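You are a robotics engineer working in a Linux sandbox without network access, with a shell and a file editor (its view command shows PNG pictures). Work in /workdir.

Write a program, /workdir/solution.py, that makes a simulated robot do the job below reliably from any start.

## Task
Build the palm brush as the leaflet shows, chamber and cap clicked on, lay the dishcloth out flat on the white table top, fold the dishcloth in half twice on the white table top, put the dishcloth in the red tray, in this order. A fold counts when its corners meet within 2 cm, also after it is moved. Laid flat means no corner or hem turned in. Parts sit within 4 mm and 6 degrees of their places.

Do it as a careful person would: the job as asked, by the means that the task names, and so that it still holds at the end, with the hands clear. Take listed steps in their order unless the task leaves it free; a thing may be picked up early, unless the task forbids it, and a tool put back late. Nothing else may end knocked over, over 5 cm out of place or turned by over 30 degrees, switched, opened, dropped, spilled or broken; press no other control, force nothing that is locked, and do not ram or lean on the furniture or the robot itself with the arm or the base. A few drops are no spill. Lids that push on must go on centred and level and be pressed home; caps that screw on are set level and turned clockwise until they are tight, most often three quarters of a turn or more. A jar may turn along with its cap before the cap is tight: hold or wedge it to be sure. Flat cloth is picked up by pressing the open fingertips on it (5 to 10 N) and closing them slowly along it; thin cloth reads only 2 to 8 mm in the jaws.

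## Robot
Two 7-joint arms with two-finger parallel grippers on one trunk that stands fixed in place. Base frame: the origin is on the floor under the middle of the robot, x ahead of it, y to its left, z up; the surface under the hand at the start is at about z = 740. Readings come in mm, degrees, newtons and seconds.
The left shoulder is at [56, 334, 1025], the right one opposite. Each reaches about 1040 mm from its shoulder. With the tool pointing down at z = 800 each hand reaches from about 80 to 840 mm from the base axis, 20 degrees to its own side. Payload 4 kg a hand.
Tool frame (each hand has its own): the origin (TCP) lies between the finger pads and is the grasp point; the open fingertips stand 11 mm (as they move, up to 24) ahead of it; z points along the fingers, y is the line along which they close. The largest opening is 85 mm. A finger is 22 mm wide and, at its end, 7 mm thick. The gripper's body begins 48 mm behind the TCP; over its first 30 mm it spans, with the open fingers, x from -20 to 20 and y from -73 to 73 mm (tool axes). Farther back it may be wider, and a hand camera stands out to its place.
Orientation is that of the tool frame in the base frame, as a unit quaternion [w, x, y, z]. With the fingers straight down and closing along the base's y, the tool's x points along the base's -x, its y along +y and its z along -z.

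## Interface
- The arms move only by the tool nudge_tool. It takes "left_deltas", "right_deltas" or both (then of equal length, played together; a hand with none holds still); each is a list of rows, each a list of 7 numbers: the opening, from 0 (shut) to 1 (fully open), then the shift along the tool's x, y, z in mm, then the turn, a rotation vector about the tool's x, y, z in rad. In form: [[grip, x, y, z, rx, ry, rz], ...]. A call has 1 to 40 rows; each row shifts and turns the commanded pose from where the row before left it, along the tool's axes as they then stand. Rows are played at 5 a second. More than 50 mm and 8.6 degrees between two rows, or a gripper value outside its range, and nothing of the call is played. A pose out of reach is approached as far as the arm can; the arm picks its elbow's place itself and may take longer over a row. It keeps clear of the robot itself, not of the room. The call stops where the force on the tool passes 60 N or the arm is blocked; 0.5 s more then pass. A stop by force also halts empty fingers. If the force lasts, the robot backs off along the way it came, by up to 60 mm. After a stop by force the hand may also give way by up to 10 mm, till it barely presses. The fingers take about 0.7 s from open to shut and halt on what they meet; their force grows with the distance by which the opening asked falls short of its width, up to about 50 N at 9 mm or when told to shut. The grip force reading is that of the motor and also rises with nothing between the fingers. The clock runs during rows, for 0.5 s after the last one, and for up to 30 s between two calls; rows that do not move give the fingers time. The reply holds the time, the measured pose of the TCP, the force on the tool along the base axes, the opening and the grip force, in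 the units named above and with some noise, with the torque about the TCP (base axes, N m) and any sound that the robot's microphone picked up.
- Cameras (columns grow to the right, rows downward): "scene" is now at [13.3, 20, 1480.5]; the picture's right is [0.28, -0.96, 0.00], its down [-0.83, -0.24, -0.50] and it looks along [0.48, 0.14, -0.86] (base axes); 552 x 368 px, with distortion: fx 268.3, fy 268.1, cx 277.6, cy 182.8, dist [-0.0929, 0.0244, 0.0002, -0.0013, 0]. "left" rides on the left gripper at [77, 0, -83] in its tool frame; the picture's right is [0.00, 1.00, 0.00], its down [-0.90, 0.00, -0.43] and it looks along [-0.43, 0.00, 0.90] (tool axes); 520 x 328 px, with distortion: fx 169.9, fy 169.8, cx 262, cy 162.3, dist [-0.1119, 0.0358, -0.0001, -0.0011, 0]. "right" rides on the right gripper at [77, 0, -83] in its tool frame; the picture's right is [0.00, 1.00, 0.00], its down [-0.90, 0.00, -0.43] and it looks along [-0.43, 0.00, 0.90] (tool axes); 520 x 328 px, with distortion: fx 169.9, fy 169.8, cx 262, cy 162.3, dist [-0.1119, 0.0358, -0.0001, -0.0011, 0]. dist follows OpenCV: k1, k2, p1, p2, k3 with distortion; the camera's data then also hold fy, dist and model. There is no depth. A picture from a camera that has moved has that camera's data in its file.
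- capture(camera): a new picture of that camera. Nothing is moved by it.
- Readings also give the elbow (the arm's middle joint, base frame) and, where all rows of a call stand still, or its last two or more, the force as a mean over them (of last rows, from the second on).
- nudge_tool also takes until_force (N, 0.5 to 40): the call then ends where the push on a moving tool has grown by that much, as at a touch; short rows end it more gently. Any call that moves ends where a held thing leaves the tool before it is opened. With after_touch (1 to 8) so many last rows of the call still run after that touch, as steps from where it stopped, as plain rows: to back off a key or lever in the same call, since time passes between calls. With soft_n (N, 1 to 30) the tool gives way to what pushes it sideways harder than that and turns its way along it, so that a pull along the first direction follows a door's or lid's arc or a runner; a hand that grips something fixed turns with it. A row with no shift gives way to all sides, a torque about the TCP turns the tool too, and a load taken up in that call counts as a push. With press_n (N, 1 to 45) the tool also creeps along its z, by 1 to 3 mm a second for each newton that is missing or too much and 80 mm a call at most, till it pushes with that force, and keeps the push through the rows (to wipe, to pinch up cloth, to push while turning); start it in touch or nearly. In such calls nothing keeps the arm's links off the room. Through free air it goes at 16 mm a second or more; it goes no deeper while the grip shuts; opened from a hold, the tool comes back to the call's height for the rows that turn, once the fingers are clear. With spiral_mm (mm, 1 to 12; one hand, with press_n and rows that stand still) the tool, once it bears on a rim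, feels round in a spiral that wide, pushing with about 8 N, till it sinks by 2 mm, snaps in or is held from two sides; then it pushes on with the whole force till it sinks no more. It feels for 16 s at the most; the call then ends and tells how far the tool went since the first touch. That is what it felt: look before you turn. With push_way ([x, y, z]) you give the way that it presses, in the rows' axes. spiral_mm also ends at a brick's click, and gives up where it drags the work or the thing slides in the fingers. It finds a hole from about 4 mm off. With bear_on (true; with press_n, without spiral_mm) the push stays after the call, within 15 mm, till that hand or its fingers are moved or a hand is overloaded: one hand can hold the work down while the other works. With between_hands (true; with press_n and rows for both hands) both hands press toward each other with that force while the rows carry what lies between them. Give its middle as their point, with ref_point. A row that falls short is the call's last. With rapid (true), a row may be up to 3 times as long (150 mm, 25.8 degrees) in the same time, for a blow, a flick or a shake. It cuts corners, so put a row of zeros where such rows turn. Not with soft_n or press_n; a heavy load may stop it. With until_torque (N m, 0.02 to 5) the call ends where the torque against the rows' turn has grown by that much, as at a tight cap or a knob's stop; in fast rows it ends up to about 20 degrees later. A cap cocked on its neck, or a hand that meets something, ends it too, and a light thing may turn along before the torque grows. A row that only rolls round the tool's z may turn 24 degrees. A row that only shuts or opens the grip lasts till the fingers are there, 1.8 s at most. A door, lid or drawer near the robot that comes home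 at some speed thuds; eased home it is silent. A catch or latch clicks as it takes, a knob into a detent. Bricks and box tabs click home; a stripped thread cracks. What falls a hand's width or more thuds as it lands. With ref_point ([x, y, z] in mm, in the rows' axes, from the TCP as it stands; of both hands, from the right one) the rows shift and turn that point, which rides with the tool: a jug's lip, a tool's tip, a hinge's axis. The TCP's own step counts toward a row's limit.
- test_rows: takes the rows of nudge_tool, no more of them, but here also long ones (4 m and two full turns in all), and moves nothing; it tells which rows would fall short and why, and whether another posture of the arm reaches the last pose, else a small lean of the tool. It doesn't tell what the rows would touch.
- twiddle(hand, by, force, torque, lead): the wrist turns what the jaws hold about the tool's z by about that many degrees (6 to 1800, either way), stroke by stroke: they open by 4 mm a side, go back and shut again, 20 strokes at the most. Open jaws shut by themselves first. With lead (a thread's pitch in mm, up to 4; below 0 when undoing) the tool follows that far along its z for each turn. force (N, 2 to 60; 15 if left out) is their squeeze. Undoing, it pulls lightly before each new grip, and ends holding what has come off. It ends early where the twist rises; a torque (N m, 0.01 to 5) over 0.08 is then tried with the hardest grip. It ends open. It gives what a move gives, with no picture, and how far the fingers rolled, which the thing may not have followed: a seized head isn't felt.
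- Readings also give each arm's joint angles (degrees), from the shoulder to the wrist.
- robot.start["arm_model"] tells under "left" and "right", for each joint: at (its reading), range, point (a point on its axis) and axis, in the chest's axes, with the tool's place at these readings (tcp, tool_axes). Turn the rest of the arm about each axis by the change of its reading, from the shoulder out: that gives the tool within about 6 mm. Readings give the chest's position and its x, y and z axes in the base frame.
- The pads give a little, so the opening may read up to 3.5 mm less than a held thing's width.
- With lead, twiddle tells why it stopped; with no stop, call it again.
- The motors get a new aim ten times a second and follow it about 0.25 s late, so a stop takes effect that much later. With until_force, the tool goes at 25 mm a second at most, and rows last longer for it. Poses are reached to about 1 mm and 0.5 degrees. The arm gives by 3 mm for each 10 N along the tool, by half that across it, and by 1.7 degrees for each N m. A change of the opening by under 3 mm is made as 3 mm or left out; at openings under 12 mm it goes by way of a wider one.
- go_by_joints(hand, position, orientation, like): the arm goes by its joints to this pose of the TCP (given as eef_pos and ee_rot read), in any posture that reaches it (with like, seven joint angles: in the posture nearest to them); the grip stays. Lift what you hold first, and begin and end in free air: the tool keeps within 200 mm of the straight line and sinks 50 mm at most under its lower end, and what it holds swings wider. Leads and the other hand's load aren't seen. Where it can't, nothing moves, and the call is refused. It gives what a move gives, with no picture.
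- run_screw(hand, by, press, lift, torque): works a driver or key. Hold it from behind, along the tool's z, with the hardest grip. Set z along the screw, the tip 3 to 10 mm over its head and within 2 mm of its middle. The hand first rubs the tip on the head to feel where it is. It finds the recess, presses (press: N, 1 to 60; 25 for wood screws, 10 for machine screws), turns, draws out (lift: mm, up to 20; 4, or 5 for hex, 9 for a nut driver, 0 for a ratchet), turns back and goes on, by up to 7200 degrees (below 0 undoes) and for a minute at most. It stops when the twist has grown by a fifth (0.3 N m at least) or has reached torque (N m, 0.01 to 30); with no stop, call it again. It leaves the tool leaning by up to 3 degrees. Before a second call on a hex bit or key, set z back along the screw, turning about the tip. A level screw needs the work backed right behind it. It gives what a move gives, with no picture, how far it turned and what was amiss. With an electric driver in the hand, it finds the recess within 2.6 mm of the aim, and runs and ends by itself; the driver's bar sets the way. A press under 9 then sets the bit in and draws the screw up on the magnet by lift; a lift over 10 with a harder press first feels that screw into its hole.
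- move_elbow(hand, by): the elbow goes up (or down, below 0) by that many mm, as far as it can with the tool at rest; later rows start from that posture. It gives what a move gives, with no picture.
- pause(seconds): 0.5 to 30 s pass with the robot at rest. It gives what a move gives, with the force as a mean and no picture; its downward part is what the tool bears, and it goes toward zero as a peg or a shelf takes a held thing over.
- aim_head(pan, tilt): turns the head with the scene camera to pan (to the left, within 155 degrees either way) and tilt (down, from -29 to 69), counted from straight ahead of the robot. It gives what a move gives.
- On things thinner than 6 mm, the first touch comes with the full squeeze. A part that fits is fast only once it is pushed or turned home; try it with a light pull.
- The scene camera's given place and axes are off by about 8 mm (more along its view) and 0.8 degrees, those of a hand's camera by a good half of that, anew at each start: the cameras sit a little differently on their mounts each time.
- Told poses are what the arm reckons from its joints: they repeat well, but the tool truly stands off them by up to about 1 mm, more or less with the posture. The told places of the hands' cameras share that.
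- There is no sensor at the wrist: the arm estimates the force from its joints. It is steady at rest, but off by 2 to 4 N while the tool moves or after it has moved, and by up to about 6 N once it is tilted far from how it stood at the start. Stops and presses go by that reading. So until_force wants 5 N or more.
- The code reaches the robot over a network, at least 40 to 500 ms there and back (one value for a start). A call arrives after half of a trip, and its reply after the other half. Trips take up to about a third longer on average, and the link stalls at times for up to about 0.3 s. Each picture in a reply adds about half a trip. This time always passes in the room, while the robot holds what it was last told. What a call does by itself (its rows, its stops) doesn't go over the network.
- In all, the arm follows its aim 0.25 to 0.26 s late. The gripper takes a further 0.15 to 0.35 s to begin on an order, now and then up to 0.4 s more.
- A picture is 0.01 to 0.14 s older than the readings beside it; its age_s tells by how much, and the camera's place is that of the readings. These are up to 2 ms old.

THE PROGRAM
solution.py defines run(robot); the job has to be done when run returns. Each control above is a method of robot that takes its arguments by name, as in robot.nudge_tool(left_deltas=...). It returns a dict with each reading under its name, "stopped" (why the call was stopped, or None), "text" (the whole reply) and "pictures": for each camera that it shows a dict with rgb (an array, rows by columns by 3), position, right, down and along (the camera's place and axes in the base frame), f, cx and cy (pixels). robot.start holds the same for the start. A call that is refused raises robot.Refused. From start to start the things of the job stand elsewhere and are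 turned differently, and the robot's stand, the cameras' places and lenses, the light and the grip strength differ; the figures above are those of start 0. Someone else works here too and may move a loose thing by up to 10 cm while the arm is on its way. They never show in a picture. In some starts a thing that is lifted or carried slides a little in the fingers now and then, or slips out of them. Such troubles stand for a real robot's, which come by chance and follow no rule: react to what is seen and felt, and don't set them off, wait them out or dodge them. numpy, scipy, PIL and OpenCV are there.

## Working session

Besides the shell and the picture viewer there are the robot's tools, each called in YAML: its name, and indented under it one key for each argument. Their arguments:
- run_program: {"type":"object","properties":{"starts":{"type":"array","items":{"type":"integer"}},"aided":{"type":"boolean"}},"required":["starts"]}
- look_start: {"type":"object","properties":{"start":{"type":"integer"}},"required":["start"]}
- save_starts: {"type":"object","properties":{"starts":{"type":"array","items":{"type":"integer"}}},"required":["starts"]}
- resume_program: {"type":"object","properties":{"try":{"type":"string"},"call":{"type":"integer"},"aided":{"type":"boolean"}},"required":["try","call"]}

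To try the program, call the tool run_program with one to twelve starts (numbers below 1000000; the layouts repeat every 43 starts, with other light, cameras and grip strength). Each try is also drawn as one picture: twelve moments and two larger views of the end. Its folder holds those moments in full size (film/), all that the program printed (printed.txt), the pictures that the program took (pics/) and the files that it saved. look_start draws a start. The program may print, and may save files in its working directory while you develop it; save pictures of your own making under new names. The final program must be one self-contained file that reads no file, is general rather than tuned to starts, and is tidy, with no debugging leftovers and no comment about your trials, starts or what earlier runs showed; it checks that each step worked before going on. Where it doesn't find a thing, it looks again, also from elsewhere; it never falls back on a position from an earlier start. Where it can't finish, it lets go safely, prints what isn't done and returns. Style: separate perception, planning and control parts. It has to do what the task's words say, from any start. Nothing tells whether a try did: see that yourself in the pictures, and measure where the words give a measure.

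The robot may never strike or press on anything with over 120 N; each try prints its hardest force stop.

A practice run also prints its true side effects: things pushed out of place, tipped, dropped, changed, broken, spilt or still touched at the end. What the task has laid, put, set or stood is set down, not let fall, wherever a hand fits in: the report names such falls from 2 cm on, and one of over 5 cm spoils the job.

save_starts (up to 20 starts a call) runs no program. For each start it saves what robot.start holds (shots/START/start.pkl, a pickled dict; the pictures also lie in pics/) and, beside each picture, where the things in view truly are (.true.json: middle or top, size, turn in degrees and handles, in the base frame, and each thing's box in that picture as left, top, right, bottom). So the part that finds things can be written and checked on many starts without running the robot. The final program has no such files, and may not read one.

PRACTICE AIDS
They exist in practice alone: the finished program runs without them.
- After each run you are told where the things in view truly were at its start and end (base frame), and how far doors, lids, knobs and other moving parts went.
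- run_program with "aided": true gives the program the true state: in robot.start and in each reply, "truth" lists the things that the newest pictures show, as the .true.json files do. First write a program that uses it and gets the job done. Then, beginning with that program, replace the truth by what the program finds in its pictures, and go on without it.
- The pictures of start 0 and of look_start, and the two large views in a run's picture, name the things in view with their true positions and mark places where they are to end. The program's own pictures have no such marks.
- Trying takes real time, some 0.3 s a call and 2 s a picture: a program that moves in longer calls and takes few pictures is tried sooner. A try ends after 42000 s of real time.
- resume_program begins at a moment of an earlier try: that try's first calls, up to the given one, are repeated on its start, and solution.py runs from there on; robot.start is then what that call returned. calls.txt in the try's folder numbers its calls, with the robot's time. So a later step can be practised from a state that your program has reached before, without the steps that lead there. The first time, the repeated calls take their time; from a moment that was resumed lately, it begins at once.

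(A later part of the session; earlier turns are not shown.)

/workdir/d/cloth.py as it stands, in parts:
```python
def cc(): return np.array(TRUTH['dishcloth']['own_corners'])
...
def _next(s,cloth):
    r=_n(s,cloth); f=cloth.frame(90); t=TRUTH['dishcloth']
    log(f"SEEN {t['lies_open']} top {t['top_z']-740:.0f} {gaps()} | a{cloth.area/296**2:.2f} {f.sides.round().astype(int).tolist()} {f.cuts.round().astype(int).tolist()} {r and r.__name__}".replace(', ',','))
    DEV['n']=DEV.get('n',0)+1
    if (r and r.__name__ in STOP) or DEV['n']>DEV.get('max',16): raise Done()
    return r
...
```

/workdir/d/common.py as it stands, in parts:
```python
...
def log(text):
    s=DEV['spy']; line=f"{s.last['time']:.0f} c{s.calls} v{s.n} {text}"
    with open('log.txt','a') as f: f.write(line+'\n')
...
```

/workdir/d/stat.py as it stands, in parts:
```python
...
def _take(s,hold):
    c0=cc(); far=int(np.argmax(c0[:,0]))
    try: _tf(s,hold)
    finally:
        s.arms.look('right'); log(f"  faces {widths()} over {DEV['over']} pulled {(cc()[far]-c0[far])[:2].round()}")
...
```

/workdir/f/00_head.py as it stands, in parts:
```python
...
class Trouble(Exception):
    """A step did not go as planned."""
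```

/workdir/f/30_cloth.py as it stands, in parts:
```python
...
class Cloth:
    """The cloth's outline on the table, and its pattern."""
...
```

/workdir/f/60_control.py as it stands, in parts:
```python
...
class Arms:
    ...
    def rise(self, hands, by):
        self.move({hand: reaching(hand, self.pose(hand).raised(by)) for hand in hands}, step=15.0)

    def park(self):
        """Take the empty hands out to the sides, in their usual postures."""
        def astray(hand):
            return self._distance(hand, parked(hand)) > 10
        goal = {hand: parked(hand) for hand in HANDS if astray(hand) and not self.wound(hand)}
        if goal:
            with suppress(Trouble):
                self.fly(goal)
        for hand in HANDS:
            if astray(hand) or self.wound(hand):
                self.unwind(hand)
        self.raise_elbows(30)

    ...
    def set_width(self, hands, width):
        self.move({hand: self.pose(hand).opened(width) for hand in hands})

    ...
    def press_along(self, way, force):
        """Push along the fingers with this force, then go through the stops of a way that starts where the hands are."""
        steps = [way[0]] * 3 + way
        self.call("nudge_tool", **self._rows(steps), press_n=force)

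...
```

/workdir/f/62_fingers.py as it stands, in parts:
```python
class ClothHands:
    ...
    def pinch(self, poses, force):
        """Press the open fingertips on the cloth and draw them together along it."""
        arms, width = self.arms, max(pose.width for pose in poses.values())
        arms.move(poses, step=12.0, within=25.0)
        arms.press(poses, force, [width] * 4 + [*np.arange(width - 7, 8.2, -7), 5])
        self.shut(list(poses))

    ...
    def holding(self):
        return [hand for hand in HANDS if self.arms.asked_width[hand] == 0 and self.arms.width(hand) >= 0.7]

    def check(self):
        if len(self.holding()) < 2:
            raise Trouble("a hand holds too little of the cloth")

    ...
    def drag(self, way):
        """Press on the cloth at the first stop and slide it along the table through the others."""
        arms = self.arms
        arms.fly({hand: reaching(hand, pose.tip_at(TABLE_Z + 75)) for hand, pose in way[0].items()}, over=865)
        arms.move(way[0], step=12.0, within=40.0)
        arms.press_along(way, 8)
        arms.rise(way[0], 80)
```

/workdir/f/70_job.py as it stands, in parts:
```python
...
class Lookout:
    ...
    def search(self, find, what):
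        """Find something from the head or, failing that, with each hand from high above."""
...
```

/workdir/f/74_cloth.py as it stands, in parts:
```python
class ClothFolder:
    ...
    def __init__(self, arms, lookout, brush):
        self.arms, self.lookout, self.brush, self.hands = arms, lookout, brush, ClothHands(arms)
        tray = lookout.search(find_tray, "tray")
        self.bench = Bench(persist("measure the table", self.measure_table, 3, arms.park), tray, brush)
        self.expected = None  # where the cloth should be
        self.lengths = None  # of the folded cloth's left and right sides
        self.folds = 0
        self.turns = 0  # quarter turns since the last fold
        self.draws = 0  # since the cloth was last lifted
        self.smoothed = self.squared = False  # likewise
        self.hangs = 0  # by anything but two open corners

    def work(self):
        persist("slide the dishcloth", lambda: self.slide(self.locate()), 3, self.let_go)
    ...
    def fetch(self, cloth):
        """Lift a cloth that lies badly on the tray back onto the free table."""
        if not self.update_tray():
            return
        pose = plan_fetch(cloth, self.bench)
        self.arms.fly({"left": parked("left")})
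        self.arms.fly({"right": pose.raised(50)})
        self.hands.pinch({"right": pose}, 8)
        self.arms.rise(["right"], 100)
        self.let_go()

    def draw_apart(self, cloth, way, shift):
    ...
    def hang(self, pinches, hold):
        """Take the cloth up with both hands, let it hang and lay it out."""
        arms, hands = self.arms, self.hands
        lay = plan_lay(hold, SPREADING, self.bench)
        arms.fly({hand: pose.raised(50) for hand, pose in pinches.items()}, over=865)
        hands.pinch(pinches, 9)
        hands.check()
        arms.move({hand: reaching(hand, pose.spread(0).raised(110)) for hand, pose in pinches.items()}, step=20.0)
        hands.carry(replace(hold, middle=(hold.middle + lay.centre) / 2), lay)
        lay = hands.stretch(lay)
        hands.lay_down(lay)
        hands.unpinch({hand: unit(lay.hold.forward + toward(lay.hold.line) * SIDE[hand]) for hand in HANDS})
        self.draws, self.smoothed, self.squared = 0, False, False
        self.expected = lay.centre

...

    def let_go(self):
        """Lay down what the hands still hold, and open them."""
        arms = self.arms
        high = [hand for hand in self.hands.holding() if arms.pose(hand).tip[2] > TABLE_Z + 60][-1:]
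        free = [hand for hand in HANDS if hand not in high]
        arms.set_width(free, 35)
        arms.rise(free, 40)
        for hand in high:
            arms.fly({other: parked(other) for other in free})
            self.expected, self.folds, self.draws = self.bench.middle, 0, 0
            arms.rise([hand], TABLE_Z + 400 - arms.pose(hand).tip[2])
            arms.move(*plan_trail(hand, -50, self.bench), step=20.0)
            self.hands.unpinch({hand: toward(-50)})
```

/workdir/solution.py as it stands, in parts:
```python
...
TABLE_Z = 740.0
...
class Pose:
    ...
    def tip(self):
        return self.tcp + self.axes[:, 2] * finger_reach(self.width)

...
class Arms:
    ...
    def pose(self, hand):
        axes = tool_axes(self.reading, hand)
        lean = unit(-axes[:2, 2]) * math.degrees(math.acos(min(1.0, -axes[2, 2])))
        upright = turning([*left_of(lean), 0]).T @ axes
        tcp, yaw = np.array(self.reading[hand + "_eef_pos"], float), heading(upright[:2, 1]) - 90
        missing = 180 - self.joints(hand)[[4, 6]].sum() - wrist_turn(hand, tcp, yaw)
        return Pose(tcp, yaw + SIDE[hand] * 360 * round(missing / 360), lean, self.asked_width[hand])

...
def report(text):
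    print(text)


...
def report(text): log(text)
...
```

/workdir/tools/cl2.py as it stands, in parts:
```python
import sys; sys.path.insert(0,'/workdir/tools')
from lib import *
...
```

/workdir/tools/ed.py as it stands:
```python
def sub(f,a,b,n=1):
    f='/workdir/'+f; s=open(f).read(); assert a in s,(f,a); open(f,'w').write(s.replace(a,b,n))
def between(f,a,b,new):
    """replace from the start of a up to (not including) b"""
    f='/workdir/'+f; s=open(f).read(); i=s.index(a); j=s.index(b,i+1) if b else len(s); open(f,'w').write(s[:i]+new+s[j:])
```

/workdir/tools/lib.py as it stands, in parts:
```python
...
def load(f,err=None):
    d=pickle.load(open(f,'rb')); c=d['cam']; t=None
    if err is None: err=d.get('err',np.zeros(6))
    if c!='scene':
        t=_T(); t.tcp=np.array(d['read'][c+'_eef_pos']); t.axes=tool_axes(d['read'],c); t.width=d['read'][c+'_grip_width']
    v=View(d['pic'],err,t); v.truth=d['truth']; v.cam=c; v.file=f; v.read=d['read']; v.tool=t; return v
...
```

```bash
cd /workdir && cat > tools/sl.py <<'E'
import sys,glob,pickle,re,numpy as np
np.set_printoptions(precision=0,suppress=True,linewidth=200)
for r in sys.argv[1:]:
  for d in sorted(glob.glob(f'/workdir/runs/{r}*')):
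    L=[l for l in open(d+'/log.txt')]
    def D(l): return pickle.load(open(glob.glob(f"{d}/v{int(l.split()[2][1:]):03d}_*.pkl")[0],'rb'))
    o=[]
    for i,l in enumerate(L):
        m=re.search(r'slide (\[\[.*\]\]) over',l)
        if not m: continue
        s=np.array(eval(m[1])); q=[x for x in L[i:] if 'SEEN' in x]
        if not q or s[0,1]!=0 or s[0,0]>-30: continue
        a,b=[np.array(D(x)['truth']['dishcloth']['own_corners']) for x in (l,q[0])]
        far=np.argmax(a[:,0]); near=np.argmin(a[:,0])
        strip=np.ptp(a[:,0])>200
        o.append(f"{'S' if strip else 'P'}{s[:,0].tolist()} y{a[near,1]:.0f} near{(b-a)[near,:2]}"+(f" far{(b-a)[far,:2]}" if strip else '')+' ov'+(re.search(r'over (\[.*?\])',[x for x in L[i+1:] if ' over ' in x][0])[1] if [x for x in L[i+1:] if ' over ' in x] else ''))
    print(d[-2:],' | '.join(o).replace('.','').replace('  ',' '))
E
python tools/sl.py 129
```

```text
81 S[-76, -76] y-336 near[-78 -2] far[-76 -4] ov[23 25]
82 S[-99, -97] y-361 near[-81 -3] far[-83 35] ov[26 10] | P[-116, -111] y-221 near[-116  -6] ov[23 13]
83 S[-97, -97] y-364 near[-99  1] far[-97 -2] ov[24 24] | P[-114, -111] y-217 near[-115  -2] ov[24 24]
84 S[-95, -94] y-413 near[-93  0] far[-94  0] ov[26 23] | P[-117, -111] y-268 near[-118  -5] ov[23 22]
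85 S[-67, -61] y-412 near[-61 -3] far[-61  8] ov[23 24] | P[-117, -112] y-270 near[-117  -4] ov[21 25]
86 S[-78, -77] y-322 near[-75  0] far[-76 -3] ov[20 25] | P[-110, -106] y-179 near[-110  -3] ov[22 24]
87 S[-83, -80] y-386 near[-82  2] far[-80  4] ov[25 25] | P[-123, -120] y-255 near[-120  -5] ov[25 23]
88 S[-65, -72] y-313 near[-71  0] far[-70 -15] ov[25 23] | P[-120, -116] y-155 near[-120  -3] ov[23 23]
89 S[-90, -82] y-344 near[-62 -6] far[-61 41] ov[17 5] | P[-114, -113] y-223 near[-114  -5] ov[25 16]
90 S[-67, -63] y-357 near[-45 -7] far[-46 40] ov[25 6] | P[-112, -111] y-222 near[-112  -3] ov[22 23]
```

```bash
cd /workdir && cat > /tmp/e.py <<'E'
import sys; sys.path.insert(0,'/workdir/tools')
from ed import *
sub('f/60_control.py','steps = [way[0]] * 3 + way','steps = [way[0]] * 7 + way')
sub('f/62_fingers.py','arms.press_along(way, 8)','arms.press_along(way, 9)')
sub('f/74_cloth.py','''        hands.pinch(pinches, 9)
        hands.check()
''','''        hands.pinch(pinches, 9)
        if len(hands.holding()) < 2:
            self.misses += 1
            if self.misses % 3 == 0:
                arms.rise(hands.holding()[-1:], 100)
            raise Trouble("a hand missed the cloth")
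''')
sub('f/74_cloth.py','''        self.hangs = 0  # by anything but two open corners
''','''        self.hangs = 0  # by anything but two open corners
        self.misses = 0  # of a hand that was to hang it
''')
sub('f/74_cloth.py','''        arms.set_width(free, 35)
        arms.rise(free, 40)
''','''        with suppress(Trouble):
            arms.set_width(free, 35)
            arms.rise(free, 40)
''')
sub('d/cloth.py',"DEV.get('max',16)","DEV.get('max',26)")
open('/workdir/d/stat.py','a').write('''
_sa=Cloth.shift_at
def _shift(s,p,v):
    r=_sa(s,p,v); far=int(np.argmax(cc()[:,0])); log(f"  shift seen {r} true {(cc()[far]-DEV['c0'][far])[:2].round()}"); return r
Cloth.shift_at=_shift
''')
sub('d/stat.py',"c0=cc(); far=int","c0=DEV['c0']=cc(); far=int")
sub('tools/sm',"'take','diag',","'take','diag','shift',")
E
python /tmp/e.py; sed -n '/    def hang/,/hands.carry/p' f/74_cloth.py; grep -n "def move" -A3 f/60_control.py | head
```

```text
    def hang(self, pinches, hold):
        """Take the cloth up with both hands, let it hang and lay it out."""
        arms, hands = self.arms, self.hands
        lay = plan_lay(hold, SPREADING, self.bench)
        arms.fly({hand: pose.raised(50) for hand, pose in pinches.items()}, over=865)
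        hands.pinch(pinches, 9)
        if len(hands.holding()) < 2:
            self.misses += 1
            if self.misses % 3 == 0:
                arms.rise(hands.holding()[-1:], 100)
            raise Trouble("a hand missed the cloth")
        arms.move({hand: reaching(hand, pose.spread(0).raised(110)) for hand, pose in pinches.items()}, step=20.0)
        hands.carry(replace(hold, middle=(hold.middle + lay.centre) / 2), lay)
98:    def move(self, *way, step=30.0, turn=6.0, within=8.0, **options):
99-        """Go through the stops of a way. Raise Trouble if the hands do not arrive."""
100-        steps = self._steps(way, step, turn)
101-        reason = self._play(steps, **options)
```

```bash
cd /workdir && cat > /tmp/e.py <<'E'
import sys; sys.path.insert(0,'/workdir/tools')
from ed import *
sub('f/74_cloth.py','''            self.misses += 1
            if self.misses % 3 == 0:
                arms.rise(hands.holding()[-1:], 100)
            raise Trouble("a hand missed the cloth")
''','''            report("dishcloth: a hand missed it")
            self.misses += 1
            return self.let_go(trail=self.misses % 3 == 0)
''')
sub('f/74_cloth.py','''        self.arms.rise(["right"], 100)
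        self.let_go()
''','''        self.let_go(trail=True)
''')
sub('f/74_cloth.py','''    def let_go(self):
        """Lay down what the hands still hold, and open them."""
        arms = self.arms
        high = [hand for hand in self.hands.holding() if arms.pose(hand).tip[2] > TABLE_Z + 60][-1:]
''','''    def let_go(self, trail=False):
        """Open the hands. If one has lifted the cloth, or is told to trail it, it first draws it out on the table."""
        arms = self.arms
        high = [hand for hand in self.hands.holding() if trail or arms.pose(hand).tip[2] > TABLE_Z + 60][-1:]
''')
E
python /tmp/e.py; ./mk cloth full stat tl && python -m pyflakes solution.py 2>/dev/null | head
```

```text
(no output)
```

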